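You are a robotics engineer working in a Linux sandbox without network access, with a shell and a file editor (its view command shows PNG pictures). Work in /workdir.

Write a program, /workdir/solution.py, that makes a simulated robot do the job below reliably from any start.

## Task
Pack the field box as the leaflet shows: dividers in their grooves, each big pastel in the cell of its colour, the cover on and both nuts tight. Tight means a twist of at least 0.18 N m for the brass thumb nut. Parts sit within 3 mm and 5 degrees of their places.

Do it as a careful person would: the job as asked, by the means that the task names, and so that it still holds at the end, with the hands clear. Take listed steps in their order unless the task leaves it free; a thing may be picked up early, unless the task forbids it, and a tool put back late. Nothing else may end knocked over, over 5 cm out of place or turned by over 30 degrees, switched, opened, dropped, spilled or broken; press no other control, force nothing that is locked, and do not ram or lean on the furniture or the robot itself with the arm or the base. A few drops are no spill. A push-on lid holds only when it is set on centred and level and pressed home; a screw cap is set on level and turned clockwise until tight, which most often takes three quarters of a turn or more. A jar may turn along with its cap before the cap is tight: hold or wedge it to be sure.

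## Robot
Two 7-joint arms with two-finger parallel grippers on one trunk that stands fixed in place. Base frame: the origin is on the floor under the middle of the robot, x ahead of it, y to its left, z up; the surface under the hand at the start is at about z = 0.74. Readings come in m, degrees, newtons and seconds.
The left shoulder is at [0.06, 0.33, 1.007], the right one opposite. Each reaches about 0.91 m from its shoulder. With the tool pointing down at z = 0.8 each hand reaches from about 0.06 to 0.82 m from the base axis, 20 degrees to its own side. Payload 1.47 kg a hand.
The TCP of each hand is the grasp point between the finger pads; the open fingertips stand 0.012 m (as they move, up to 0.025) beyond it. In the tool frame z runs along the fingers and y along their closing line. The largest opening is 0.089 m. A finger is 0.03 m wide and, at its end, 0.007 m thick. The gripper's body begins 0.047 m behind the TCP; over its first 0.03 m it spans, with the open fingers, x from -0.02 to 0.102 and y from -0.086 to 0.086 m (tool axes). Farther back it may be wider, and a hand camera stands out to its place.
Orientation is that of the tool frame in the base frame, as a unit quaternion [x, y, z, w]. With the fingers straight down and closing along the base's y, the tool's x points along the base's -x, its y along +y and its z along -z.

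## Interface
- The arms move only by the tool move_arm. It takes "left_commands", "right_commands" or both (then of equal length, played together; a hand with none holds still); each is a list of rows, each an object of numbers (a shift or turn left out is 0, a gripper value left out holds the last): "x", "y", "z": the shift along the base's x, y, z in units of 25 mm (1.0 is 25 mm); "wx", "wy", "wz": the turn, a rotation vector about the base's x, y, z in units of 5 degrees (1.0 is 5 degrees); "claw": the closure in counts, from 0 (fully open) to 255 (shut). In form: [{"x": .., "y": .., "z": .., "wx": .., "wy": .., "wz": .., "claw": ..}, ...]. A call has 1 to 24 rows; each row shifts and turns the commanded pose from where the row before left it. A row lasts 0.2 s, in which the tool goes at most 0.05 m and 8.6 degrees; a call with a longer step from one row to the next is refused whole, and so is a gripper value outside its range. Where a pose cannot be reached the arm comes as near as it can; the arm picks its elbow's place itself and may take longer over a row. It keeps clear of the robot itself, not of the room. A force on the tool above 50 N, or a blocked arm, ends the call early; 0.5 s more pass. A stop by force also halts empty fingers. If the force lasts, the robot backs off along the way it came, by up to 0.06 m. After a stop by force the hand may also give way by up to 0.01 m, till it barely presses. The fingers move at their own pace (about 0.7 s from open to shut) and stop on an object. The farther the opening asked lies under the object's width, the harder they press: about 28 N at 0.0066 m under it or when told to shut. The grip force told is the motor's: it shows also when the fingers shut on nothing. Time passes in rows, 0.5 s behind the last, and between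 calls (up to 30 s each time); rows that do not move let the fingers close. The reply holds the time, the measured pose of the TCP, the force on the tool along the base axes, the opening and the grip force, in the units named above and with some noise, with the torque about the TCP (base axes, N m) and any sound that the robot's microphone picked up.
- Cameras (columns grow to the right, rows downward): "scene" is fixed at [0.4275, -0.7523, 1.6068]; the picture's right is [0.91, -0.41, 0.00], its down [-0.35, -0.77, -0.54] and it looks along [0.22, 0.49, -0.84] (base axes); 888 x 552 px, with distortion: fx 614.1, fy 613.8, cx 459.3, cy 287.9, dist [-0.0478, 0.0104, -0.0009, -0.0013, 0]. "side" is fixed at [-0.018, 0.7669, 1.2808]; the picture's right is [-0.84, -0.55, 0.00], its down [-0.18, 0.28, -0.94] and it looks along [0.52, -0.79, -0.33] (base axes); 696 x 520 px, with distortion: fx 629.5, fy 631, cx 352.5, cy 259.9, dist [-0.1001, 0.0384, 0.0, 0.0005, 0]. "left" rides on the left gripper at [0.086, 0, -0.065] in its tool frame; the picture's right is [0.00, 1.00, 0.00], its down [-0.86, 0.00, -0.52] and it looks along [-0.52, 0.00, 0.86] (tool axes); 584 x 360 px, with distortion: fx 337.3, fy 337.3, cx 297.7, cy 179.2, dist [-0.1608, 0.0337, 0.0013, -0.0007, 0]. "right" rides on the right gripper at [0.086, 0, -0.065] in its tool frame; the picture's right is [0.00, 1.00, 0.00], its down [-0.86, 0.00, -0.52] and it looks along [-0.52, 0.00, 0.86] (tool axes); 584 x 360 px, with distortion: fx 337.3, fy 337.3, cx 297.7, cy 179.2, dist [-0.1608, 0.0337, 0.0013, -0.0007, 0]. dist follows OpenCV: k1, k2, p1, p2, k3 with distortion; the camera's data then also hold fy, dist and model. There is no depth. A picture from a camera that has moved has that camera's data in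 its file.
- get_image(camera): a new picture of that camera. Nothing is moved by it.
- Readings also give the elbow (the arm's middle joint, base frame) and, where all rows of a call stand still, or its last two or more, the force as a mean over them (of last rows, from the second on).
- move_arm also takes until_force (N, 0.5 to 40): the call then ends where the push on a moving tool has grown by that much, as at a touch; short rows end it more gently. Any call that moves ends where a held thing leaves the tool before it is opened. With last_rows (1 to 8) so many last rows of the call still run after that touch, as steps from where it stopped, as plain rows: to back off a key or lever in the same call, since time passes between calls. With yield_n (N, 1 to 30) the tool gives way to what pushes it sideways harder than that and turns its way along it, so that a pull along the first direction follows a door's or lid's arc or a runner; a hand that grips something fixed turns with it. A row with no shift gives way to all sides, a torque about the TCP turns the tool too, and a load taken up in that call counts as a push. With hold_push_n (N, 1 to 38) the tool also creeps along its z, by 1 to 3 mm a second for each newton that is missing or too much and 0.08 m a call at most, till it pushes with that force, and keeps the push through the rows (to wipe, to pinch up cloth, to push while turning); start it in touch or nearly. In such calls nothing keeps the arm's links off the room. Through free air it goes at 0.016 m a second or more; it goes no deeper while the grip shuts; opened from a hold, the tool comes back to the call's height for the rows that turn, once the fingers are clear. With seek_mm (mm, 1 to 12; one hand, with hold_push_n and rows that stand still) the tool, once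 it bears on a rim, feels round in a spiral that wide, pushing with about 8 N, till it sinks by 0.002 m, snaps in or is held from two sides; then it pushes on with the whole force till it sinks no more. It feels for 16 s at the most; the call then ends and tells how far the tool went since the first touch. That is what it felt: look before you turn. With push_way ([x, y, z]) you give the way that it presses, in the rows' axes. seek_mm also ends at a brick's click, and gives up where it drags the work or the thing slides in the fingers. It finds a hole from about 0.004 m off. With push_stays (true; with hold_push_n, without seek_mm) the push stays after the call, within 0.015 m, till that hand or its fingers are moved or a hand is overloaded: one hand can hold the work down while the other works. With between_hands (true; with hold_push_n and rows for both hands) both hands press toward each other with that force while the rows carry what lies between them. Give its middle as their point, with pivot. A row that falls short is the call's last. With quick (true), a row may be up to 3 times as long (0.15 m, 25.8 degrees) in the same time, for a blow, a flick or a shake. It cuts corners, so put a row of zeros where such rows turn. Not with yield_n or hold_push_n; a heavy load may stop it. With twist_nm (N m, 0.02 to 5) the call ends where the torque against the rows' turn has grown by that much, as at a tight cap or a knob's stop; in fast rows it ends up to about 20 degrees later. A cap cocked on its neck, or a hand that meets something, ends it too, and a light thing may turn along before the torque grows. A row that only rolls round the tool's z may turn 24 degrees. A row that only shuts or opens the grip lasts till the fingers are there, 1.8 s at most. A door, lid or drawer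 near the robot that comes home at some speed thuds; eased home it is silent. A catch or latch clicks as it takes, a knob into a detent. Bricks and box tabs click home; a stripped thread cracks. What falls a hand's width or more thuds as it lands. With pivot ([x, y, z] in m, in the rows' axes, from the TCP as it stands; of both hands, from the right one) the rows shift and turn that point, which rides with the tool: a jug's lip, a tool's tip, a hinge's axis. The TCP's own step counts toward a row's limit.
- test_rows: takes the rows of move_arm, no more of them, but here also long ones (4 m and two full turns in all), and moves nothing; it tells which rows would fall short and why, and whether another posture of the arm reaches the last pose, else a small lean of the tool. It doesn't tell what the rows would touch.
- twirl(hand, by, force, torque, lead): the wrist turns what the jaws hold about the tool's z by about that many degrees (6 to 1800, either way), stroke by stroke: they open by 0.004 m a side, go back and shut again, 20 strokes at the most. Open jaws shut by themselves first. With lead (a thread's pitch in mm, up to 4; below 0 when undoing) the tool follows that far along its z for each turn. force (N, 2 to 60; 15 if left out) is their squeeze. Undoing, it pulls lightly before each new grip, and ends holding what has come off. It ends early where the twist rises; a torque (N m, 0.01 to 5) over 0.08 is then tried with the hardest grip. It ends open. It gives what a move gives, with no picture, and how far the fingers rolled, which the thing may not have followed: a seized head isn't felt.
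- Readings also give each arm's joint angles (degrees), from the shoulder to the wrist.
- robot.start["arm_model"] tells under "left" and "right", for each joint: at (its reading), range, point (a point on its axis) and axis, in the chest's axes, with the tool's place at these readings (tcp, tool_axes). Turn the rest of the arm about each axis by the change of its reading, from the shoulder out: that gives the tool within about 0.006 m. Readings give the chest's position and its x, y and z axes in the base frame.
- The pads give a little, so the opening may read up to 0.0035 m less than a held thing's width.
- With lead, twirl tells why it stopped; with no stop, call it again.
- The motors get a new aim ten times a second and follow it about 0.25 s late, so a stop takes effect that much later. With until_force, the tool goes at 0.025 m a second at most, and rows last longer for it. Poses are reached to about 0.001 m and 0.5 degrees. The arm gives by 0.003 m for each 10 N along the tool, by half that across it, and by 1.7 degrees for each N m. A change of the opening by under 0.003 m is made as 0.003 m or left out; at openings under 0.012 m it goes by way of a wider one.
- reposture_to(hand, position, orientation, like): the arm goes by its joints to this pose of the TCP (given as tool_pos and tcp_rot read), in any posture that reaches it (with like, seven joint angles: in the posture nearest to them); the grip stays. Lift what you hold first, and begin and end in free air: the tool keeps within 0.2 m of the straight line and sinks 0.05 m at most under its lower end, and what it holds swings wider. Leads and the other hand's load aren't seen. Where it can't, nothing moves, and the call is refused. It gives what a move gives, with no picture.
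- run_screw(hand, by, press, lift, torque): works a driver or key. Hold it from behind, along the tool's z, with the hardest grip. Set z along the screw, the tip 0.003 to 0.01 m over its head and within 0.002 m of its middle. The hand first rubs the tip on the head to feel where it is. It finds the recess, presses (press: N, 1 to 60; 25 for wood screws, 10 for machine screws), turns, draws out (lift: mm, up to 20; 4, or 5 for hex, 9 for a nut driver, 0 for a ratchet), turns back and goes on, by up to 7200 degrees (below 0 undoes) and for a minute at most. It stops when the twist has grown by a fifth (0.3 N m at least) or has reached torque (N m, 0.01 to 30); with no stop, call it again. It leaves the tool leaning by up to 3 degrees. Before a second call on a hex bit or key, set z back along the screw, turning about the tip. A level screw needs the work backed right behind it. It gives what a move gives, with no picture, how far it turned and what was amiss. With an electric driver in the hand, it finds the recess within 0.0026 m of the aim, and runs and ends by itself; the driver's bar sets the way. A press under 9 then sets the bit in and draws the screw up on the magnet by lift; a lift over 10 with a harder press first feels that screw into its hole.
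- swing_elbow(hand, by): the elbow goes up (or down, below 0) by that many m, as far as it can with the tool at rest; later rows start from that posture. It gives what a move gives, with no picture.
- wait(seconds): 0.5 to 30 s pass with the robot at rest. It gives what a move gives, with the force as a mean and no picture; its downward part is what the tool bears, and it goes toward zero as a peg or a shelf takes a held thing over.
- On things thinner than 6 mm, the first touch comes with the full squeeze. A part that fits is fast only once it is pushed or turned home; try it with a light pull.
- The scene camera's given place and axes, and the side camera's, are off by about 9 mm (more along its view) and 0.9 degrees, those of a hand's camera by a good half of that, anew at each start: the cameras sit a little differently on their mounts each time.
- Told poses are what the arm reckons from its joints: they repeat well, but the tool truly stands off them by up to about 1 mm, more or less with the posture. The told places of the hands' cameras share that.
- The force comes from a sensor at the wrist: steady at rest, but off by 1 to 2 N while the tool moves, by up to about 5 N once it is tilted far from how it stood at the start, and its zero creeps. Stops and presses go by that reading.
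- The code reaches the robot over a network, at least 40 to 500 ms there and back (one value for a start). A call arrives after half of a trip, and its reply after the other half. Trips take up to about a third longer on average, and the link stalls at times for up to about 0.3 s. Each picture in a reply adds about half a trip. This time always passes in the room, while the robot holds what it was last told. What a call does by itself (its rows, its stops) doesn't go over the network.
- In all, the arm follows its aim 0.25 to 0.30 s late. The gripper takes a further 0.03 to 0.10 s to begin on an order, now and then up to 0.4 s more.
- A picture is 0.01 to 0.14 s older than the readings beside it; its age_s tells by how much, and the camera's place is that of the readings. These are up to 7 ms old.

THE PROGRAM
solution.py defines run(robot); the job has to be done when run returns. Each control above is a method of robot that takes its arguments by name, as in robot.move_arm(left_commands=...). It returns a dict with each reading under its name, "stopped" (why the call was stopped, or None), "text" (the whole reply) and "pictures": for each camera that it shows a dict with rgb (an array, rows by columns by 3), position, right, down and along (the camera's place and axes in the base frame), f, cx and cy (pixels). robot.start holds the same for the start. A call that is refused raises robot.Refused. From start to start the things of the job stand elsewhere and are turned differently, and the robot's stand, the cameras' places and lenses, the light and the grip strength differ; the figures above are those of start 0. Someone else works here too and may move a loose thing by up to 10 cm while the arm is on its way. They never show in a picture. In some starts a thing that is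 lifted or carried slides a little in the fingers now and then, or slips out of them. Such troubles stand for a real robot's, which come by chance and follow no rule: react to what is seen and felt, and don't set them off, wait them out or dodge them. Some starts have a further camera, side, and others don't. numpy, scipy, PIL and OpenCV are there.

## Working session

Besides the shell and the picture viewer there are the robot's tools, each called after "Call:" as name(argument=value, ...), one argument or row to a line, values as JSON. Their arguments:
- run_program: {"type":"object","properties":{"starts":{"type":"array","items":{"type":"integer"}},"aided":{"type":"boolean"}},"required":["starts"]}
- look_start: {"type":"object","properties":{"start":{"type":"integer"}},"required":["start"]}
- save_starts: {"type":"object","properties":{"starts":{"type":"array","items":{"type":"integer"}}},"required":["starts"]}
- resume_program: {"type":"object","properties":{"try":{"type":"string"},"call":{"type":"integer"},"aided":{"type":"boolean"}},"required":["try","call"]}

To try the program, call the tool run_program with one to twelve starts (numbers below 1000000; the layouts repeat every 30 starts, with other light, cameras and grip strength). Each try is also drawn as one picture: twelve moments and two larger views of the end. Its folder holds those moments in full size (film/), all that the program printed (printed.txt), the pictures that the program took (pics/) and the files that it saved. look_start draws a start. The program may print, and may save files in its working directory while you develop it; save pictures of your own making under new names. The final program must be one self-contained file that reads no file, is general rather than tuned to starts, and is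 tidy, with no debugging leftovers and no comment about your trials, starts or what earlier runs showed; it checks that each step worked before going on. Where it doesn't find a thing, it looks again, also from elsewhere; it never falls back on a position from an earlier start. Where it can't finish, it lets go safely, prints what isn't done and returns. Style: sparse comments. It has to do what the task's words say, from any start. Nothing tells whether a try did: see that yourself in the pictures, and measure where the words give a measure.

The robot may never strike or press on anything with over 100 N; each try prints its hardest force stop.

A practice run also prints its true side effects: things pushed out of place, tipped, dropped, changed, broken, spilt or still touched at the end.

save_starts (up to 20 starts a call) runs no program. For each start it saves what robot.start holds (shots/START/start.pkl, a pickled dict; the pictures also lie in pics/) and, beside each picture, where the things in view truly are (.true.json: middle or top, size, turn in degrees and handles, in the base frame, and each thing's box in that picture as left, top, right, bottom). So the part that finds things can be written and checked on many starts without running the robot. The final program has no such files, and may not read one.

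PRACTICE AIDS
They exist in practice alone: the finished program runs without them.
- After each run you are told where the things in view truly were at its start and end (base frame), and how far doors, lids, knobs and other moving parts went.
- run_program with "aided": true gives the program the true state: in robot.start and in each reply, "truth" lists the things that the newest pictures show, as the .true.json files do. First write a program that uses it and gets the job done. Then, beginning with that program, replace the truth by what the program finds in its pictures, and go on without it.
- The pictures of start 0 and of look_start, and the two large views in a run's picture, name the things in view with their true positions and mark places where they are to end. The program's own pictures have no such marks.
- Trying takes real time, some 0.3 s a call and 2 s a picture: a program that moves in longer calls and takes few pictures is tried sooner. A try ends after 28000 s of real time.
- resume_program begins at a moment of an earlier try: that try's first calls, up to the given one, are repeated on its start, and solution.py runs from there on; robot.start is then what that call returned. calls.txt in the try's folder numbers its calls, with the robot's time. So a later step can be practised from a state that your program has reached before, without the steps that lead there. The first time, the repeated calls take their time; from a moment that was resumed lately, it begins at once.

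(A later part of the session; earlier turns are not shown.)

```bash
cd /workdir; ls; wc -l src/*; cat tmp/build.sh; cat src/g_job.py
```

```text
pics
runs
shots
solution.py
src
start0
tmp
   85 src/a_geo.py
  153 src/b_arm.py
  140 src/c_shapes.py
  245 src/d_view.py
   61 src/e_site.py
  295 src/f_parts.py
  693 src/g_job.py
 1672 total
#!/bin/bash
# build.sh [dev options] | final
cd /workdir; cat src/[a-z]_*.py > tmp/core.py
if [ "$1" == final ]; then cp tmp/core.py solution.py; else (cat tmp/core.py; echo; echo "OPTS = dict($1)"; cat tmp/dev.py) > solution.py; fi


# ---------------------------------------------------------------- the job

PARKED = np.array([0.35, 0.4, 1.0])
MIRROR = np.diag([1, -1, 1, 1])
HANDOVER = frame((0.57, -0.05, 0.94), spin(Z, -90))


def spiral(count):
    """Offsets to try one after another, about a millimetre apart and the smallest first."""
    steps = np.arange(count)
    return MM * np.sqrt(steps)[:, None] * np.c_[np.cos(2.4 * steps), np.sin(2.4 * steps), 0 * steps]


class Job:
    def __init__(self, robot):
        self.robot, self.arm, self.helper = robot, Arm(robot, "right"), Arm(robot, "left")
        self.mount, self.light, self.box, self.box_lost = MOUNT, (128.0, 1.0), None, False
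        self.load, self.held, self.missed = None, None, []
        self.long = [Divider("long divider", frame(turn=spin(Z, 90)), (-74.5, 0), 88.8, (-44, 0, 44), 0, 60)]
        self.shorts = [Divider("short divider", frame(y * MM * Y), (30, -90.5), 72.6, (0,), -25, 50) for y in (44, 0, -44)]
        self.pastels = [Pastel(colour, None) for colour in PAINTS]
        self.cover = Cover("cover", frame(6 * MM * Z))
        self.nuts = [Nut("nut", frame((0, y * MM, 13.5 * MM))) for y in (-100, 100)]
        self.dividers = self.long + self.shorts
        self.parts = [self.cover, *self.pastels, *self.dividers, *self.nuts]

    # ---- moving and looking

    @property
    def safe_height(self):
        if self.box is None:
            return 0.95
        tops = [apply(T, grid_on(bounds, (2, 2, 2)))[:, 2].max() for T, bounds in self.solids(self.load and self.load[0])]
        return max(self.box[2, 3] + 66 * MM, max(tops) + 34 * MM)

    def go(self, T, width=None):
        """Travels to a pose over the top of everything."""
        height = self.safe_height
        if self.arm.T[2, 3] < height - 3 * MM:
            self.arm.rise(height - self.arm.T[2, 3], 15 * MM)
        over = shifted(T, max(height - T[2, 3], 0) * Z)
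        self.arm.move(over, width)
        if over[2, 3] > T[2, 3] + MM:
            self.arm.move(T, step=15 * MM)

    def unfold(self):
        """Brings the right arm into its elbow-up posture, high over the table."""
        self.arm.rise(max(0.95 - self.arm.T[2, 3], 0), 30 * MM)
        self.arm.posture(frame((0.58, -0.25, 0.98), attitude(0)), (9, 12, 0, 100, 0, 65, 9))

    def view(self):
        picture = self.robot.get_image(camera="right")["pictures"]["right"]
        return View(picture, self.arm.width, self.mount, self.light)

    def look(self, point, distance, yaw, lean, aside=0.0):
        T = outlook(np.asarray(point, float), distance, yaw, lean, aside)
        self.go(shifted(T, max(self.safe_height - T[2, 3], 0) * Z), OPEN)
        return self.view()

    def overview(self, x, ys):
        return [self.look((x, y, 0.74), 0.42, 0, 31) for y in ys]

    def stereo(self, T, lean=12):
        """Two views of a pose, one from each side of its x axis."""
        side = azimuth(T[:3, 3])
        yaw = side + wrapped(heading(T[:3, 1] if abs(T[2, 0]) > 0.9 else np.cross(Z, T[:3, 0])) - 90 - side, 180)
        return [self.look(T[:3, 3], 0.185, yaw, lean, aside) for aside in (-0.07, 0.07)]

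    # ---- the box

    def find_box(self, views, centre, radius):
        found = []
        for view in views:
            level = view.image.mean(2)
            dark = np.clip(2.2 - 2.4 * level / np.percentile(level, 65), 0, 1).astype(np.float32)
            found += scan([view], [dark], centre, radius, (0.16, 0.22), np.arange(-45, 46, 3), border=12 * MM)
        T, score = best(found)
        if score < 0.3:
            raise Trouble("the box is not in sight")
        guesses = [T @ frame((x * MM, y * MM, 0)) for x in (-10, 0, 10) for y in (-24, -12, 0, 12, 24)]
        return best(fit(views, BOX, guess, spread((10, 10, 4), (0.01, 0.01, 4)), (12, 8, 5, 3)) for guess in guesses)[0]

    def settle_in(self, x, ys):
        """Finds the box, calibrates the hand camera on it and reads the colours of its cells."""
        wide = self.overview(x, ys)
        self.mount = mount_from_fingers(wide)
        for view in wide:
            view.mount = self.mount
        self.box = self.find_box(wide, np.array([x, np.mean(ys), 0.784]), 0.4)
        close = [self.look(self.box[:3, 3], 0.23, 0, 28)]
        self.box = self.find_box(close, self.box[:3, 3], 0.06)
        close += [self.look(self.box[:3, 3], 0.2, yaw, lean) for yaw, lean in ((80, 15), (135, 10), (0, 5), (-90, 15), (-125, 15))]
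        self.mount, self.box, agreement = calibrate(wide + close, self.box)
        if agreement < 0.78:
            raise Trouble("the box does not look as it should")

        def colours(views, bounds):
            points = apply(self.box, grid_on(bounds, (30, 30, 2)))
            return np.concatenate([view.colours(points) for view in views])

        white = np.median(colours(wide, block((-210, -95), (-370, 370), (-33, -33))), 0)
        table = np.median(tint_of(colours(wide, block((-300, -225), (-370, 370), (-44, -44))) / white), 0)
        self.light = white, np.clip(TABLE_TINT / np.linalg.norm(table), 0.7, 1.5)
        smudges = []
        for cell in CELLS:
            tints = self.light[1] * tint_of(colours(close[:1], slab(14, 7, (-25, -25)) + cell) / white)
            smudges.append(tints.mean(0))
        misfit = np.linalg.norm(np.array([PAINTS[p.colour] for p in self.pastels])[:, None] - 1.3 * np.array(smudges), axis=2)
        for pastel, cell in zip(self.pastels, linear_sum_assignment(misfit ** 2)[1]):
            pastel.target = frame(CELLS[cell] + (FLOOR + pastel.rise) * Z)
        self.pastels.sort(key=lambda pastel: tuple(-pastel.target[:2, 3]))
        for view in wide:
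            view.light = self.light
        self.sight_all(wide + self.overview(x - 0.12, np.array(ys) - 0.14))

    def refit_box(self, views, covers=()):
        box, agreement = fit(views, BOX, self.box, spread((3, 3, 0.5), (0.001, 0.001, 1)), (7, 4, 2.5, 2.5), covers=covers)
        self.box_lost = agreement < 0.4
        if self.box_lost:
            raise Trouble("the box is not where it was")
        self.box = box

    def refind_box(self):
        views = [self.look(self.box[:3, 3], 0.3, 0, 25, aside) for aside in (-0.08, 0.08)]
        self.box = self.find_box(views, self.box[:3, 3], 0.13)
        self.refit_box(self.stereo(self.box))

    def ground(self, points):
        return np.array([self.box[2, 3] + (FLOOR if within(self.box, BATTENS, point) else
                                           BOARD if within(self.box, PACKING_BOARD, point) else TABLE) for point in points])

    def solids(self, skip=None):
        solids = [(self.box, bounds) for bounds in (PACKING_BOARD, BATTENS, CRADLES, *WALLS, *STUDS)]
        solids += [(part.home, part.stand) for part in self.dividers if part.home is not None]
        return solids + [solid for part in self.parts if part is not skip for solid in part.solids()]

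    def covers(self, skip):
        """What can hide a part."""
        return ([(self.box, WALLS)] + [(part.pose, part.bulk) for part in self.dividers if part.done and part is not skip]
                + [(part.home, part.battens) for part in self.dividers if part.home is not None and isinstance(skip, Divider)])

    # ---- finding the parts

    def taken(self, part, place):
        """Whether what shows at this place is something else."""
        local = apply(inverse(self.box), place)
        if local[0] > PACKING_BOARD[1, 0] + 30 * MM:
            return True
        solids = [(other.pose, other.bulk[-1]) for other in self.parts if other is not part and other.pose is not None]
        if part.strayed is not None:
            return any((np.abs(apply(inverse(T), place) - bounds.mean(0)) < np.ptp(bounds, axis=0) / 2 + 2 * MM).all()
                       for T, bounds in solids)
        solids += [(other.home, other.stand) for other in self.dividers if other is not part and other.home is not None]
        return within(self.box, BATTENS, place, -5 * MM) or any(within(*solid, place, 4 * MM) for solid in solids)

    def sunken(self, part, T):
        points = apply(T, part.shape.points[::5])
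        return any(z < (BOARD if within(self.box, BOARD_TOP, point) else TABLE) - 5 * MM
                   for point, z in zip(points, points[:, 2] - self.box[2, 3]))

    def unexplained(self, part, view):
        """The mask of a divider's wood with the table and the known wooden things dimmed."""
        known = [solid for other in [self.cover, *self.dividers] if other is not part for solid in other.solids()]
        known += [(other.home, other.stand) for other in self.dividers if other.home is not None]
        new = view.covered([(self.box, BOARD_TOP)]) * (1 - view.covered(known))
        return part.masks([view])[0] * (0.3 + 0.7 * new)

    def candidates(self, part, views, centre, radius):
        """Rough poses where something like the part shows, the likeliest first."""
        masks, sweeps = part.masks(views), []
        if part.strayed is None:
            sweeps = [([view], [mask], BOARD) for view, mask in zip(views, masks)]
        elif isinstance(part, Divider):
            masks = [self.unexplained(part, view) for view in views]
        found = []
        for seen, images, height in sweeps or [(views, masks, height * MM) for height in range(-52, 34, 11)]:
            found += scan(seen, images, np.r_[centre[:2], self.box[2, 3] + height + part.rise], radius, part.size, part.yaws, 8)
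        return [(T, score) for T, score in ranked(found) if not self.taken(part, T[:3, 3])]

    def sight(self, part, views, centre, radius):
        """Seeks the part near a place and measures its pose; tells whether it is there."""
        strayed = part.strayed is not None
        measure = functools.partial(part.tumbled, covers=self.covers(part)) if strayed else part.measure
        results, tried, least = [], [], 0.15 if strayed else 0.3
        for T, score in self.candidates(part, views, centre, radius):
            if score < least or len(tried) == 4 + 4 * strayed:
                break
            if strayed and any(apart(T, other) < 15 * MM for other in tried):
                continue
            tried.append(T)
            T, agreement = measure(views, T, self.ground)
            if agreement > part.least and not self.taken(part, apply(T, part.bulk[-1].mean(0))) and not self.sunken(part, T):
                results.append((T, score * agreement ** 4))
                least = max(least, 0.8 * score * agreement)
        if not results:
            return False
        part.pose = best(results)[0]
        if isinstance(part, Divider) and not strayed:
            part.home = part.pose
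        return True

    def sight_all(self, views):
        for part in self.parts:
            if part.pose is None and part.strayed is None:
                self.sight(part, views, apply(self.box, (-0.1, 0, 0)), 0.5)

    def search(self, part, attempt):
        """Seeks a part round where it was lost, or all over the table."""
        x, y = self.box[:2, 3]
        if part.strayed is not None and attempt % 2 == 0:
            centre = np.r_[part.strayed[:2], self.box[2, 3] + BOARD]
            views = [self.look(centre, 0.27, yaw + 20 * attempt, 15, aside) for yaw, aside in ((0, -0.08), (0, 0.08), (-70, 0))]
            return self.sight(part, views, centre, 0.17)
        near, ys = ((0.1, (-0.3, 0, 0.27)), (0.2, (0.2, -0.1, -0.4)), (0.04, (-0.4, -0.15, 0.15)))[attempt % 3]
        views = self.overview(x - near, y + np.array(ys))
        self.sight_all(views)
        if part.pose is None:
            part.strayed = self.box[:3, 3] if part.strayed is None else part.strayed
            self.sight(part, views, apply(self.box, (-0.1, 0, 0)), 0.5)

    def locate(self, part):
        """Measures the part from close by, seeking it from afar when it is not where it was."""
        attempts = itertools.count()
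        for _ in range(7):
            if part.pose is None:
                self.search(part, next(attempts))
            if part.pose is None:
                continue
            before = part.pose
            views = self.stereo(before)
            if not self.sight(part, views, before[:3, 3], 0.03) and not self.sight(part, views, before[:3, 3], 0.13):
                part.pose = None
            elif apart(before, part.pose) < 20 * MM:
                return self.sight_round(part, views)
        raise Trouble("it is not in sight")

    def sight_round(self, part, views):
        """Measures the small parts close to a part, also such as may have come there unseen."""
        for other in self.pastels + self.nuts:
            distance = 0 if other.pose is None else apart(other.pose, part.pose)
            if other is part or other.done or distance > 0.17:
                continue
            if 0 < distance < 85 * MM:
                if self.sight(other, views, other.pose[:3, 3], 0.03):
                    continue
                if all(view.shows(other.pose[None, :3, 3], self.covers(other)) for view in views):
                    other.pose = None
            if other.pose is None or not isinstance(other, Nut):
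                self.sight(other, views, part.pose[:3, 3], 85 * MM)

    def check(self, part, views, leniency=1.0):
        """Measures whether the part sits at its place."""
        target = self.box @ part.target
        T, agreement = part.at(views, target, covers=self.covers(part))
        part.pose, part.strayed = T if agreement > 0.45 else None, target[:3, 3]
        off = np.abs(untwist(inverse(target) @ T)) / part.slack
        part.done = agreement > 0.45 and max(np.hypot(*off[:2]), *off[2:]) < leniency

    def into_box(self, T):
        """Two views from straight over a row of cells."""
        views = self.stereo(shifted(T, -22 * MM * X), 24)
        self.refit_box(views)
        return views

    def review(self):
        """Looks over all that is in the box once more."""
        if self.box_lost:
            self.refind_box()
        for x in (36 * MM, -36 * MM):
            views = self.into_box(self.box @ frame(x * X))
            for part in [pastel for pastel in self.pastels if pastel.target[0, 3] * x > 0] + self.dividers * (x > 0):
                self.check(part, views, 1.4)
        for part in self.dividers:
            if not part.done:
                self.check(part, self.stereo(self.box @ part.target), 1.4)

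    def near_place(self, part):
        return part.pose is not None and apart(part.pose, self.box @ part.target) < 12 * MM

    # ---- taking a part

    def goals(self, part, tool):
        """The poses of the part at its place that a hand holding it like this can reach."""
< truncated lines 306-408 >
...(part.by_end.opening)
        self.go(offered @ inverse(self.held))
        if helper.feel(end, 5, 5 * MM):
            raise Trouble("the left hand met it")
        helper.seize(part.by_end.width)
        self.release(40 * MM, 60 * MM)
        helper.move(HANDOVER @ by_end)
        T = helper.T @ inverse(by_end) @ way.tool
        arm.move(T @ frame(-50 * MM * Z), way.opening)
        arm.reach_for(T, way.further)
        self.seize(part, way, T)
        self.park_helper()

    def fetch(self, cover):
        """The left hand brings a cover that is too far for the right one next to the box."""
        helper, relief = self.helper, Relief(self.box, self.solids(cover))
        here = turned(cover.pose, 180 * (cover.pose[0, 0] < 0))
        places = [self.box @ frame((10 * MM, y * MM, BOARD + 6 * MM)) for y in (245, 260, 275)]
        plans = [(way, there) for there in places for way in sorted(cover.holds, key=lambda way: way.cost)
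                 if relief.heights(apply(there, cover.shape.points), 3 * MM).max() < there[2, 3] - 5 * MM
                 and all(reachable(MIRROR @ T @ way.tool @ MIRROR) for T in (here, there))]
        if not plans:
            raise Trouble("it is out of reach")
        way, there = plans[0]
        self.unfold()
        helper.posture(shifted(here @ way.tool, 0.15 * Z), (-15, 25, 0, 85, 0, 50, -15))
        helper.move(here @ way.tool @ frame(-50 * MM * Z), way.opening)
        helper.reach_for(here @ way.tool)
        helper.seize(way.width)
        helper.rise(20 * MM, 5 * MM)
        helper.move(shifted(there @ way.tool, 20 * MM * Z), step=10 * MM)
        helper.feel(shifted(there @ way.tool, -3 * MM * Z))
        cover.pose = there
        self.park_helper()

    def park_helper(self):
        helper = self.helper
        helper.grip(helper.width + 26 * MM)
        helper.move(helper.T @ frame(-70 * MM * Z), step=15 * MM)
        helper.rise(max(0.93 - helper.T[2, 3], 0), 30 * MM)
        helper.posture(frame(PARKED, attitude(0)), (-14, -10, 0, 110, 0, 70, -14))

    def check_hold(self, part):
        """Measures how the part lies in the fingers now."""
        view = self.view()
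        T, agreement = part.in_hand(view, view.tool @ self.held)
        if agreement < 0.25:
            raise Trouble("it does not lie in the fingers as it should")
        self.held = inverse(view.tool) @ T
        return view, [(T, part.bulk)]

    def release(self, opening, back=28 * MM):
        part, _ = self.load
        part.pose, self.load = self.arm.T @ self.held, None
        self.arm.grip(opening)
        self.arm.move(self.arm.T @ frame(-back * Z), step=7 * MM)

    def free_poses(self, part, way):
        """Poses of the hand that set the held part down on the board, the most level and the nearest first."""
        relief = Relief(self.box, self.solids(part))
        spots = apply(self.box, grid_on(block((-188, -98), (-330, 330), (-33, -33)), (10, 45, 2))[::2])
        spots = spots[relief.heights(spots, 38 * MM) < spots[:, 2] + MM]
        spots = sorted(spots, key=lambda spot: np.linalg.norm(spot - self.arm.T[:3, 3]))[::2]
        level = Rotation.from_matrix(part.levelling(self.arm.T @ self.held)).as_rotvec(degrees=True)
        turns = [spin(level, share) @ self.arm.T[:3, :3] for share in np.linspace(1, 0, 2 + int(np.linalg.norm(level) / 4))]
        turns = [turn for turn in turns if turn[2, 0] > -0.52 and turn[2, 2] < -0.5]
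        for turn, spot, yaw in itertools.product(turns, spots, (-90, 90, -120, 120, -60, 60, 0)):
            turn = spin(Z, yaw - 90 - heading(turn[:, 1])) @ turn
            T = frame(spot - turn @ self.held[:3, 3], turn)
            points = apply(T @ self.held, part.shape.points)
            T[2, 3] += spot[2] - points[:, 2].min()
            if reachable(T) and reachable(shifted(T, 70 * MM * Z)) and relief.heights(points, 20 * MM).max() < spot[2] + MM:
                room = relief.room(T, way.opening, way.width)
                if room > -6 * MM:
                    yield shifted(T, max(-room, 0) * Z)

    def lay_out(self):
        """Sets the held part down where it can be taken better; it feels whether the spot is really free."""
        (part, way), blocked = self.load, []
        for T in self.free_poses(part, way):
            if len(blocked) < 4 and all(apart(T, other) > 60 * MM for other in blocked):
                self.go(shifted(T, 30 * MM * Z))
                self.arm.feel(shifted(T, -4 * MM * Z), 2.5, 2 * MM)
                if self.arm.T[2, 3] < T[2, 3] + 9 * MM:
                    part.strayed = (T @ self.held)[:3, 3]
                    return self.release(way.opening)
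                blocked.append(T)
        raise Trouble("there is no free spot to set it down")

    def put_back(self):
        """Returns the held part to where it came from."""
        part, way = self.load
        pose = part.home if isinstance(part, Divider) and way.final and part.home is not None else part.pose
        T = min((turned(pose, flip) @ inverse(self.held) for flip in (0, 180)), key=lambda T: abs(swivel(T)))
        self.go(shifted(T, 25 * MM * Z))
        self.arm.feel(shifted(T, -2 * MM * Z))
        part.strayed = None if pose is getattr(part, "home", None) else pose[:3, 3]
        self.release(way.opening)

    # ---- putting the parts in place

    def hover(self, part, way, height):
        """Brings the part over its place and looks at both."""
        self.go(shifted(self.goal(part, way.tool) @ inverse(self.held), height * Z))
        view, covers = self.check_hold(part)
        if isinstance(part, (Divider, Pastel)):
            self.refit_box([view], covers)
        return view, covers

    def sink(self, part, way, entry, slack, offsets):
        """Lowers the part to its place. Where it rubs, the aim gives way; where it meets a rim, the next offset is tried."""
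        arm, offsets = self.arm, list(offsets)
        goal, free = self.goal(part, way.tool) @ inverse(self.held), arm.weigh()
        for _ in range(len(offsets) + 8):
            aim = shifted(goal, goal[:3, :3] @ offsets[0] * (1, 1, 0))
            T = shifted(aim, (entry + 2 * MM) * Z)
            arm.move(T, step=3 * MM)
            arm.steer(T, apply(self.held, part.guides), 0.3 * MM)
            if not arm.lower(T[2, 3] - 5 * MM, 2, 0.9 * MM) and arm.weigh()[2] < free[2] + 0.8:
                arm.lower(goal[2, 3] - 5 * MM, 3)
                height = arm.T[2, 3] - goal[2, 3]
                if height < slack:
                    return True
                if height < entry - 3 * MM:
                    goal, entry, offsets = aim, height, list(spiral(8) * 0.3)
            push = (arm.weigh() - free) * (1, 1, 0)
            if np.linalg.norm(push) > 0.8:
                goal = shifted(goal, 0.5 * MM * unit(push))
            else:
                del offsets[0]
            arm.rise(4 * MM, 2 * MM)
            if not offsets:
                break
        return False

    def square(self, part, way):
        """Presses the divider down on a wall of the box, which levels it and tells how deep it is held."""
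        T = self.goal(part, way.tool) @ inverse(self.held)
        T = frame(apply(self.box, np.r_[part.rest, 0]) * (1, 1, 0) + (T[2, 3] + 25 * MM) * Z, T[:3, :3])
        self.go(shifted(T, 14 * MM * Z))
        if not self.arm.lower(T[2, 3] - 18 * MM, 12, 2 * MM) or self.arm.T[2, 3] < T[2, 3] - 5 * MM:
            raise Trouble("it does not lie in the fingers as it should")
        pose = self.arm.T @ self.held
        self.held = inverse(self.arm.T) @ frame(np.r_[pose[:2, 3], self.box[2, 3] + 25 * MM], part.levelling(pose) @ pose[:3, :3])

    def put_divider(self, part, way):
        offsets = spiral(17) * (0.5, 0.25, 0)
        for further in np.split(offsets[1:], 4):
            self.square(part, way)
            self.hover(part, way, 33 * MM)
            if not 18 * MM < self.grasp_point()[0] < 50 * MM:
                raise Trouble("it has slid in the fingers")
            if self.sink(part, way, 25 * MM, 8 * MM, [offsets[0], *further]):
                self.arm.lower(self.arm.T[2, 3] - 9 * MM, 8)
                self.release(14 * MM)
                views = self.stereo(self.box @ part.target)
                self.refit_box(views)
                return self.check(part, views)
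        raise Trouble("it does not go in")

    def put_pastel(self, part, way):
        """The fingers don't reach the cell's floor, so it falls the last bit."""
        arm = self.arm
        self.hover(part, way, 38 * MM)
        T = self.goal(part, way.tool) @ inverse(self.held)
        ribs = np.concatenate([grid_on(bounds, (2, 2, 2)) for bounds in hand_blocks(way.width)[1::3]])
        T[2, 3] += self.box[2, 3] - MM - apply(T, ribs)[:, 2].min()
        arm.move(shifted(T, 22 * MM * Z), step=4 * MM)
        arm.steer(shifted(T, 22 * MM * Z), [self.held[:3, 3]], 0.5 * MM)
        if arm.feel(T, 3, 1.5 * MM) and apart(arm.T, T) > 5 * MM:
            raise Trouble("it does not go into its cell")
        self.release(25.5 * MM)
        self.check(part, self.into_box(self.box @ part.target))

    def put_cover(self, part, way):
        self.hover(part, way, 28 * MM)
        if not self.sink(part, way, 19 * MM, 6 * MM, spiral(16) * 0.5):
            raise Trouble("it does not go on")
        self.release(OPEN)
        self.check(part, self.stereo(self.box @ part.target))

    def put_nut(self, part, way):
        view, covers = self.hover(part, way, 36 * MM)
        stud, _ = fit([view], STUD, self.box @ part.target, spread((1, 1, 0.01), 0.001), (8, 5, 3, 2.5), covers=covers)
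        part.target = inverse(self.box) @ stud
        if not self.sink(part, way, 13 * MM, 11 * MM, spiral(9) * 0.5):
            raise Trouble("it does not go on its stud")
        self.release(way.opening, 0)
        self.tighten(part, 6 * MM)

    def tighten(self, part, height):
        """Turns a nut down from that height until it is tight, setting the hand straight every second turn."""
        arm, way = self.arm, part.turning
        T = self.goal(part, way.tool) @ way.tool
        for turns in range(0, 12, 2):
            arm.move(shifted(T, max(height - turns * MM, MM) * Z), way.opening, 3 * MM)
            stopped = arm.call("twirl", hand="right", by=720, torque=0.25, lead=1.0)
            if stopped:
                break
        arm.grip(way.opening)
        arm.rise(28 * MM, 7 * MM)
        self.check(part, self.stereo(self.box @ part.target))
        part.done = part.done and "torque" in (stopped or "")

    def retighten(self, part):
        """Backs off a nut that sits on its stud, which frees one that is cocked, and turns it down again."""
        way = part.turning
        height = np.clip(part.pose[2, 3] - (self.box @ part.target)[2, 3], MM, 8 * MM)
        T = shifted(self.goal(part, way.tool) @ way.tool, height * Z)
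        self.go(T @ frame(-25 * MM * Z), way.opening)
        self.arm.reach_for(T, way.further)
        self.arm.call("twirl", hand="right", by=-450, lead=-1.0)
        self.tighten(part, min(height + MM, 6 * MM))

    # ---- the course of the work

    def advance(self, part, put):
        """One go at bringing a part to its place, or to where it can be taken better."""
        if self.arm.contorted():
            self.unfold()
        if self.box_lost:
            self.refind_box()
        if not self.near_place(part):
            self.locate(part)
        if isinstance(part, Nut) and self.near_place(part):
            return self.retighten(part)
        if part is self.cover and not any(reachable(pose @ way.tool) and self.goals(part, way.tool) for pose, way in part.grasps()):
            return self.fetch(part)
        cell = self.cell_of(part)
        if cell is None:
            self.take(part)
        elif self.near_place(part):
            return self.nudge(part, cell)
        else:
            self.seize(part, *self.straddle(part, cell))
        self.arm.rise(14 * MM, 4 * MM)
        if isinstance(part, Divider) and not self.load[1].final:
            self.stand_up(part)
        return put(*self.load) if self.load[1].final else self.lay_out()

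    def recover(self, part):
        """Sets down what the hands still hold and gets them clear."""
        arm, helping = self.arm, apart(self.helper.T, frame(PARKED)) > 50 * MM
        upright_divider = isinstance(part, Divider) and self.load and self.load[1].final
        for set_down in [self.put_back] if upright_divider or part is self.cover else [self.lay_out, self.put_back]:
            if arm.holding:
                with contextlib.suppress(Trouble):
                    set_down()
        if self.load:
            part.pose, part.strayed, self.load = None, (arm.T @ self.held)[:3, 3], None
        elif part.pose is not None and (helping or self.near_place(part)):
            part.pose, part.strayed = None, part.pose[:3, 3]
        if arm.holding:
            arm.grip(arm.width + 8 * MM)
        arm.rise(max(self.safe_height - arm.T[2, 3], 0))
        if helping:
            self.park_helper()

    def pack(self, parts, put):
        """Works on each of the parts until it is seen at its place; tells whether all are."""
        for _, part, _ in itertools.product(range(2), parts, range(6)):
            if not part.done:
                try:
                    self.advance(part, put)
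                except Trouble as trouble:
                    print(f"{part.name}: {trouble}")
                    with contextlib.suppress(Trouble):
                        self.recover(part)
        return all(part.done for part in parts)

    def prepare(self):
        for x, ys in ((0.63, (-0.55, -0.25, 0.05)), (0.68, (0.0, -0.2, -0.45)), (0.57, (-0.5, -0.2, 0.1))):
            try:
                self.helper.move(frame(PARKED, self.helper.T[:3, :3]))
                self.unfold()
                return self.settle_in(x, ys)
            except Trouble as trouble:
                print(f"box: {trouble}")
                self.box = None
        raise Trouble("the box was not found")

    def fill(self):
        stages = (self.long, self.put_divider), (self.shorts, self.put_divider), (self.pastels, self.put_pastel)
        for _ in range(3):
            if not all(self.pack(*stage) for stage in stages):
                return False
            with contextlib.suppress(Trouble):
                self.review()
                if all(part.done for parts, _ in stages for part in parts):
                    return True
        return all(self.pack(*stage) for stage in stages)

    def work(self):
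        self.prepare()
        if self.fill() and self.pack([self.cover], self.put_cover):
            self.pack(self.nuts, self.put_nut)


def run(robot):
    job = Job(robot)
    try:
        job.work()
    except Trouble as trouble:
        print(trouble)
    undone = [part.name for part in job.parts if not part.done]
    print("Not done: " + ", ".join(undone) if undone else "The field box is packed.")
```

```bash
cd /workdir; sed -n 300,412p src/g_job.py
```

```text
                misses = sum(np.abs((T - missed)[:3] / (0.15, 0.15, 0.15, 7 * MM)).max() < 1 for missed in self.missed)
                options.append((way.cost + abs(swivel(T)) / 300 + 1.5 * misses, T, way))
        fallback = None
        for cost, T, way in sorted(options, key=lambda option: option[0]):
            if fallback and cost > fallback[0] + 4:
                break
            if not (reachable(T) and reachable(T @ frame(-50 * MM * Z))):
                continue
            if relief.room(T, way.opening, way.width) < 0.8 * MM - way.further / 2:
                continue
            if way.final and self.goals(part, way.tool):
                return T, way
            fallback = fallback or (cost, T, way._replace(final=False))
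        if not fallback:
            raise Trouble("the fingers have no room round it")
        return fallback[1:]

    def seize(self, part, way, T):
        arm = self.arm
        arm.seize(way.width)
        self.load, self.held = (part, way), part.gripped(inverse(arm.T) @ T @ inverse(way.tool), way)

    def grasp_point(self):
        """Where the fingertips are in the frame of the held part."""
        return apply(inverse(self.held), tip(self.arm.width) * Z)

    def take(self, part):
        T, way = self.choose(part)
        self.missed.append(T)
        self.go(T @ frame(-50 * MM * Z), way.opening)
        view = self.view()
        seen, agreement = part.follow([view], part.pose, spread(3, 1), (10, 6, 4, 2.5), covers=self.covers(part))
        ray = unit((part.pose - view.camera)[:3, 3])
        if agreement < 0.35 or np.linalg.norm(np.cross((seen - part.pose)[:3, 3], ray)) > 3 * MM:
            raise Trouble("it has moved")
        self.arm.reach_for(T, way.further)
        self.seize(part, way, T)
        self.missed = []

    def cell_of(self, part):
        """The pose at the middle of the cell that a pastel lies in, if any."""
        place = apply(inverse(self.box), part.pose[:3, 3])
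        for cell in CELLS:
            if isinstance(part, Pastel) and (np.abs(place - cell) < (8 * MM, 14 * MM, 1)).all() and place[2] < -11 * MM:
                return self.box @ frame((place[0], cell[1], FLOOR + part.rise))
        return None

    def straddle(self, part, pose):
        """Sinks the fingers on both sides of a pastel in a cell; one that lies against a wall is drawn to the middle."""
        arm = self.arm
        way = max(part.pinches, key=lambda way: reachable(pose @ way.tool) + 2 * bool(self.goals(part, way.tool)))
        T = pose @ way.tool
        self.go(shifted(T, 15 * MM * Z), 18 * MM)
        arm.steer(shifted(T, 15 * MM * Z), [tip(way.width) * Z], 0.4 * MM)
        arm.lower(T[2, 3] + 8 * MM, 2.5, 2 * MM)
        for squeeze in (17, 15, 13, 12, 12):
            arm.grip(way.opening)
            arm.lower(T[2, 3] - 2 * MM, 2.5)
            if arm.T[2, 3] < T[2, 3] + 1.5 * MM:
                break
            arm.grip(squeeze * MM)
        return way, T

    def nudge(self, part, pose):
        """Pinches a pastel in its own cell and shifts it to the middle, a bit beyond since it tends to roll back."""
        arm, target = self.arm, self.box @ part.target
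        x, y, *_, yaw = untwist(inverse(target) @ turned(part.pose, 180 * (part.pose[0, 0] < 0)))
        way, _ = self.straddle(part, pose)
        arm.grip(17.5 * MM)
        beyond = np.clip(y / 2, -MM, MM) * (abs(y) < 3.5 * MM)
        T = target @ twist((-x, -beyond, MM, 0, 0, -np.clip(yaw, -0.05, 0.05))) @ inverse(target) @ arm.T
        arm.move(T, step=MM)
        arm.steer(T, [tip(way.width) * Z], 0.4 * MM)
        arm.grip(24 * MM)
        arm.rise(28 * MM, 7 * MM)
        self.check(part, self.into_box(target), min(1 + 0.1 * part.nudges, 1.3))
        part.nudges += 1

    def stand_up(self, part):
        """Rights a divider: the left hand takes its end, rolls it upright and hands it back."""
        arm, helper, way = self.arm, self.helper, part.holds[2]
        if self.grasp_point()[0] < -20 * MM:
            self.held = turned(self.held, 180)
        offered = min((rolled(HANDOVER, roll) for roll in (0, 90, 180, 270)), key=lambda T: (T @ inverse(self.held))[2, 2])
        by_end = max((turned(part.by_end.tool, flip) for flip in (0, 180)), key=lambda tool: (offered @ tool)[:3, 0] @ (X - Z))
        end = offered @ by_end
        self.go(shifted(offered, -0.1 * Y) @ inverse(self.held))
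        helper.posture(end @ frame(-70 * MM * Z), (-68, 95, 81, 122, -3, 35, -6 - 90 * end[2, 0]))
        helper.grip(part.by_end.opening)
        self.go(offered @ inverse(self.held))
        if helper.feel(end, 5, 5 * MM):
            raise Trouble("the left hand met it")
        helper.seize(part.by_end.width)
        self.release(40 * MM, 60 * MM)
        helper.move(HANDOVER @ by_end)
        T = helper.T @ inverse(by_end) @ way.tool
        arm.move(T @ frame(-50 * MM * Z), way.opening)
        arm.reach_for(T, way.further)
        self.seize(part, way, T)
        self.park_helper()

    def fetch(self, cover):
        """The left hand brings a cover that is too far for the right one next to the box."""
        helper, relief = self.helper, Relief(self.box, self.solids(cover))
        here = turned(cover.pose, 180 * (cover.pose[0, 0] < 0))
        places = [self.box @ frame((10 * MM, y * MM, BOARD + 6 * MM)) for y in (245, 260, 275)]
        plans = [(way, there) for there in places for way in sorted(cover.holds, key=lambda way: way.cost)
                 if relief.heights(apply(there, cover.shape.points), 3 * MM).max() < there[2, 3] - 5 * MM
                 and all(reachable(MIRROR @ T @ way.tool @ MIRROR) for T in (here, there))]
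        if not plans:
            raise Trouble("it is out of reach")
        way, there = plans[0]
        self.unfold()
```

```bash
cd /workdir; cat src/a_geo.py src/b_arm.py; cat src/e_site.py
```

```text
"""Packs the field box: dividers, pastels, cover and nuts, guided by the right hand's camera."""
import contextlib
import copy
import functools
import itertools
from collections import namedtuple

import cv2
import numpy as np
from scipy.optimize import linear_sum_assignment
from scipy.spatial import ConvexHull
from scipy.spatial.transform import Rotation

MM = 0.001
X, Y, Z = np.eye(3)


class Trouble(Exception):
    """A step did not work."""


# ---------------------------------------------------------------- frames

def frame(place=(0, 0, 0), turn=np.eye(3)):
    T = np.eye(4)
    T[:3, :3], T[:3, 3] = turn, place
    return T


def spin(axis, degrees):
    return Rotation.from_rotvec(np.radians(degrees) * np.asarray(axis, float)).as_matrix()


def twist(v):
    return frame(v[:3], Rotation.from_rotvec(v[3:]).as_matrix())


def untwist(T):
    return np.r_[T[:3, 3], Rotation.from_matrix(T[:3, :3]).as_rotvec()]


def inverse(T):
    return frame(-T[:3, 3] @ T[:3, :3], T[:3, :3].T)


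def apply(T, points):
    return np.asarray(points) @ T[:3, :3].T + T[:3, 3]


def shifted(T, by):
    return frame(T[:3, 3] + by, T[:3, :3])


def turned(T, yaw):
    return T @ frame(turn=spin(Z, yaw))


def apart(A, B):
    return np.linalg.norm(A[:3, 3] - B[:3, 3])


def unit(v):
    return v / np.maximum(np.linalg.norm(v, axis=-1, keepdims=True), 1e-12)


def heading(v):
    return np.degrees(np.arctan2(v[1], v[0]))


def wrapped(degrees, period=360):
    return (degrees + period / 2) % period - period / 2


def angle(a, b):
    return np.degrees(np.arctan2(np.linalg.norm(np.cross(a, b)), np.dot(a, b)))


def bend(a, b):
    """The shortest turn that takes direction a to direction b."""
    return spin(unit(np.cross(a, b)), angle(a, b))


def attitude(yaw, lean=0.0, roll=0.0):
    """Fingers down, camera on the side `yaw`; `lean` swings the fingertips towards that side."""
    return spin(Z, yaw) @ spin(Y, -lean) @ spin(X, roll) @ np.diag([1.0, -1.0, -1.0])


# ---------------------------------------------------------------- the arm

SHOULDER = np.array([0.06, -0.33, 1.007])
WIDTHS = np.array([0, 5.6, 11.6, 22.8, 32.8, 46.7, 68, 88.7]) * MM
COUNTS = [255, 240, 220, 190, 160, 120, 60, 0]
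TIPS = np.array([24.4, 25.2, 25.5, 25.2, 24.9, 23.4, 19.3, 12.4]) * MM
OPEN = WIDTHS[-1]


def tip(width):
    """How far the fingertips stand beyond the TCP."""
    return np.interp(width, WIDTHS, TIPS)


def claw(width):
    return {"claw": float(np.interp(width, WIDTHS, COUNTS))}


def azimuth(point):
    return heading(point - SHOULDER)


def swivel(T):
    """How far the hand is turned from facing away from the shoulder."""
    return wrapped(heading(bend(T[:3, 2], -Z) @ T[:3, 0]) - azimuth(T[:3, 3]))


def lean_and_yaw(T):
    """Splits an attitude so that blending two of them keeps the last joint in its range."""
    return np.r_[Rotation.from_matrix(bend(-Z, T[:3, 2])).as_rotvec(degrees=True), swivel(T) + azimuth(T[:3, 3])]


def reachable(T):
    """Whether the arm gets there with its elbow up and its wrist bent well away from straight."""
    down = T[:3, 2]
    flange = T[:3, 3] - 0.247 * down - SHOULDER
    wrist = flange - 0.076 * unit(flange - flange @ down * down)
    span = np.linalg.norm(wrist)
    if not 0.17 < span < 0.642 or abs(swivel(T)) > 150:
        return False
    forearm = angle(wrist, -Z) - np.degrees(np.arccos((span ** 2 + 0.0346) / (0.702 * span))) - 12
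    return np.degrees(np.arctan2(down @ unit(wrist * (1, 1, 0)), -down[2])) < forearm - 15


class Arm:
    def __init__(self, robot, side):
        self.robot, self.side, self.holding = robot, side, None
        self.note(robot.start)

    def read(self, name):
        return self.reply[f"{self.side}_{name}"]

    def note(self, reply):
        self.reply = reply
        self.T = frame(self.read("tool_pos"), Rotation.from_quat(self.read("tcp_rot")).as_matrix())
        self.width = self.read("gripper_width")

    def call(self, control, **arguments):
        """Tells why the call was stopped, if it was."""
        try:
            self.note(getattr(self.robot, control)(**arguments))
        except self.robot.Refused as refusal:
            raise Trouble(str(refusal)) from refusal
        if self.holding and self.width < self.holding / 2:
            self.holding = None
            raise Trouble("it slipped out of the fingers")
        return self.reply.get("stopped")

    def run(self, plan, **options):
        """Plays the rows that `plan` gives for the present pose; tells whether a touch ended them."""
        for _ in range(8):
            rows = plan()
            stopped = self.call("move_arm", **{f"{self.side}_commands": rows[:24]}, **options)
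            if "left the tool" in (stopped or ""):
                self.weigh()
            elif stopped and options:
                return True
            elif stopped:
                raise Trouble(stopped)
            elif len(rows) <= 24:
                return False
        raise Trouble("the arm does not get there")

    def rows(self, T, width, step):
        shift = T[:3, 3] - self.T[:3, 3]
        a, b = lean_and_yaw(self.T), lean_and_yaw(T)
        n = int(np.ceil(max(np.linalg.norm(shift) / step, np.linalg.norm(b - a) / 8, 1)))
        turns = [spin(v[:3], 1) @ attitude(v[3]) for v in np.linspace(a, b, n + 1)]
        rows = []
        for before, after in zip(turns, turns[1:]):
            turn = Rotation.from_matrix(after @ before.T).as_rotvec(degrees=True)
            rows.append(dict(zip(("x", "y", "z", "wx", "wy", "wz"), map(float, np.r_[shift / n / 0.025, turn / 5]))))
        if width is not None:
            rows[0].update(claw(width))
        return rows + [{"x": 0.0}] * (step > 5 * MM)

    def move(self, T, width=None, step=30 * MM, **options):
        return self.run(lambda: self.rows(T, width, step), **options)

    def steer(self, T, points, tolerance):
        """Brings these points of the tool's frame over where T has them; joints that stick make it take a few tries."""
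        for _ in range(10):
            if np.abs(apply(self.T, points) - apply(T, points))[:, :2].max() < tolerance:
                return
            self.move(self.T @ twist(0.6 * untwist(inverse(self.T) @ T)), step=3 * MM)

    def lower(self, height, force, step=MM):
        """Feels straight down to that height."""
        return self.feel(shifted(self.T, (height - self.T[2, 3]) * Z), force, step)

    def feel(self, T, force=2.5, step=MM):
        return self.move(T, step=step, until_force=force)

    def reach_for(self, T, further=0.0):
        """Feels the last stretch to a grasp."""
        self.feel(T @ frame(-8 * MM * Z), 6, 5 * MM)
        if self.feel(T @ frame(further * Z), 3, 1.5 * MM):
            if apart(self.T, T) > 3.5 * MM:
                raise Trouble("the fingers met something")
            self.rise(MM)

    def weigh(self):
        """The force on the resting hand."""
        self.call("wait", seconds=0.5)
        return np.array(self.read("ft_force"))

    def rise(self, by, step=10 * MM):
        self.move(shifted(self.T, by * Z), step=step)

    def grip(self, width):
        self.holding = None
        self.run(lambda: [claw(width)])

    def seize(self, width):
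        """Shuts the fingers on something that wide."""
        opening = self.width
        self.grip(0)
        if not max(width - 4.5 * MM, width / 2) < self.width < width + 2.5 * MM:
            self.grip(opening)
            raise Trouble("the fingers did not close on it")
        self.holding = self.width

    def contorted(self):
        joints = self.read("joint angles")
        return abs(joints[2]) > 50 or abs(joints[4]) > 90 or joints[5] < 5

    def posture(self, T, joints):
        stopped = self.call("reposture_to", hand=self.side, position=T[:3, 3].tolist(), like=list(map(float, joints)),
                            orientation=Rotation.from_matrix(T[:3, :3]).as_quat().tolist())
        if stopped:
            raise Trouble(stopped)


# ---------------------------------------------------------------- the work place

TABLE, BOARD, FLOOR = -44 * MM, -33 * MM, -25 * MM
CELLS = [np.array([x, y, 0]) * MM for x in (36, -36) for y in (66, 22, -22, -66)]
WALLS = [block(x, (-110, 110), (-33, 0)) for x in ((-79, -70), (70, 79))]
WALLS += [block((-79, 79), y, (-33, 0)) for y in ((-110, -86), (86, 110))]
PACKING_BOARD = block((-218, 102), (-380, 380), (-44, -33))
BOARD_TOP = block((-212, 96), (-374, 374), (-33, -33))
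BATTENS, CRADLES = slab(88, 119, (-33, -24)), block((-85, 59), (-357, -154), (-33, -29.5))
STUDS = [block((-3, 3), (y - 3, y + 3), (0, 19)) for y in (100, -100)]


def within(T, bounds, point, margin=0.0):
    xy = apply(inverse(T), point)[:2]
    return (xy > bounds[0, :2] - margin).all() and (xy < bounds[1, :2] + margin).all()


@functools.lru_cache(None)
def hand_points(width):
    body = [block((-20, 38), (-86, 86), (-150, -47)), block((38, 104), (-25, 25), (-90, -47))]
    counts = [(7, 2, 2), (4, 4, 2), (7, 6, 2)] * 2 + [(4, 9, 2), (5, 3, 2)]
    return np.concatenate([grid_on(bounds, n) for bounds, n in zip(hand_blocks(width) + body, counts)])


class Relief:
    """How high things stand on the table, from blocks given with their poses."""

    def __init__(self, box, solids):
        self.box, self.boxes = box, []
        for T, bounds in solids:
            flat = spin(Z, heading(T[:3, 1]))
            corners = apply(T, grid_on(bounds, (2, 2, 2))) @ flat
            self.boxes.append((flat, corners.min(0), corners.max(0)))

    def heights(self, points, margin=0.0):
        beyond = apply(inverse(self.box), points)[:, 0] - PACKING_BOARD[1, 0] - 5 * MM
        leaflet = 1.9 * np.maximum(beyond, 0)
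        heights = self.box[2, 3] + TABLE + leaflet
        for flat, low, high in self.boxes:
            xy = points @ flat[:, :2]
            over = ((xy > low[:2] - margin) & (xy < high[:2] + margin)).all(1)
            heights[over] = np.maximum(heights[over], high[2])
        return heights

    def room(self, T, *widths):
        """How far the hand could sink from this pose before it meets something."""
        points = apply(T, np.concatenate([hand_points(width) for width in widths]))
        return np.min(points[:, 2] - self.heights(points, 1.5 * MM))


def outlook(point, distance, yaw, lean, aside=0.0):
    """A reachable pose from which the hand camera sees the point."""
    across = unit(np.cross(point - SHOULDER, Z))
    for extra in sorted(range(-20, 45, 4), key=abs):
        turn = spin(across, extra) @ attitude(yaw, lean)
        T = frame(point - turn @ (MOUNT[:3, 3] + distance * MOUNT[:3, 2] + aside * Y), turn)
        if reachable(T):
            return T
    raise Trouble("it is out of reach")
```

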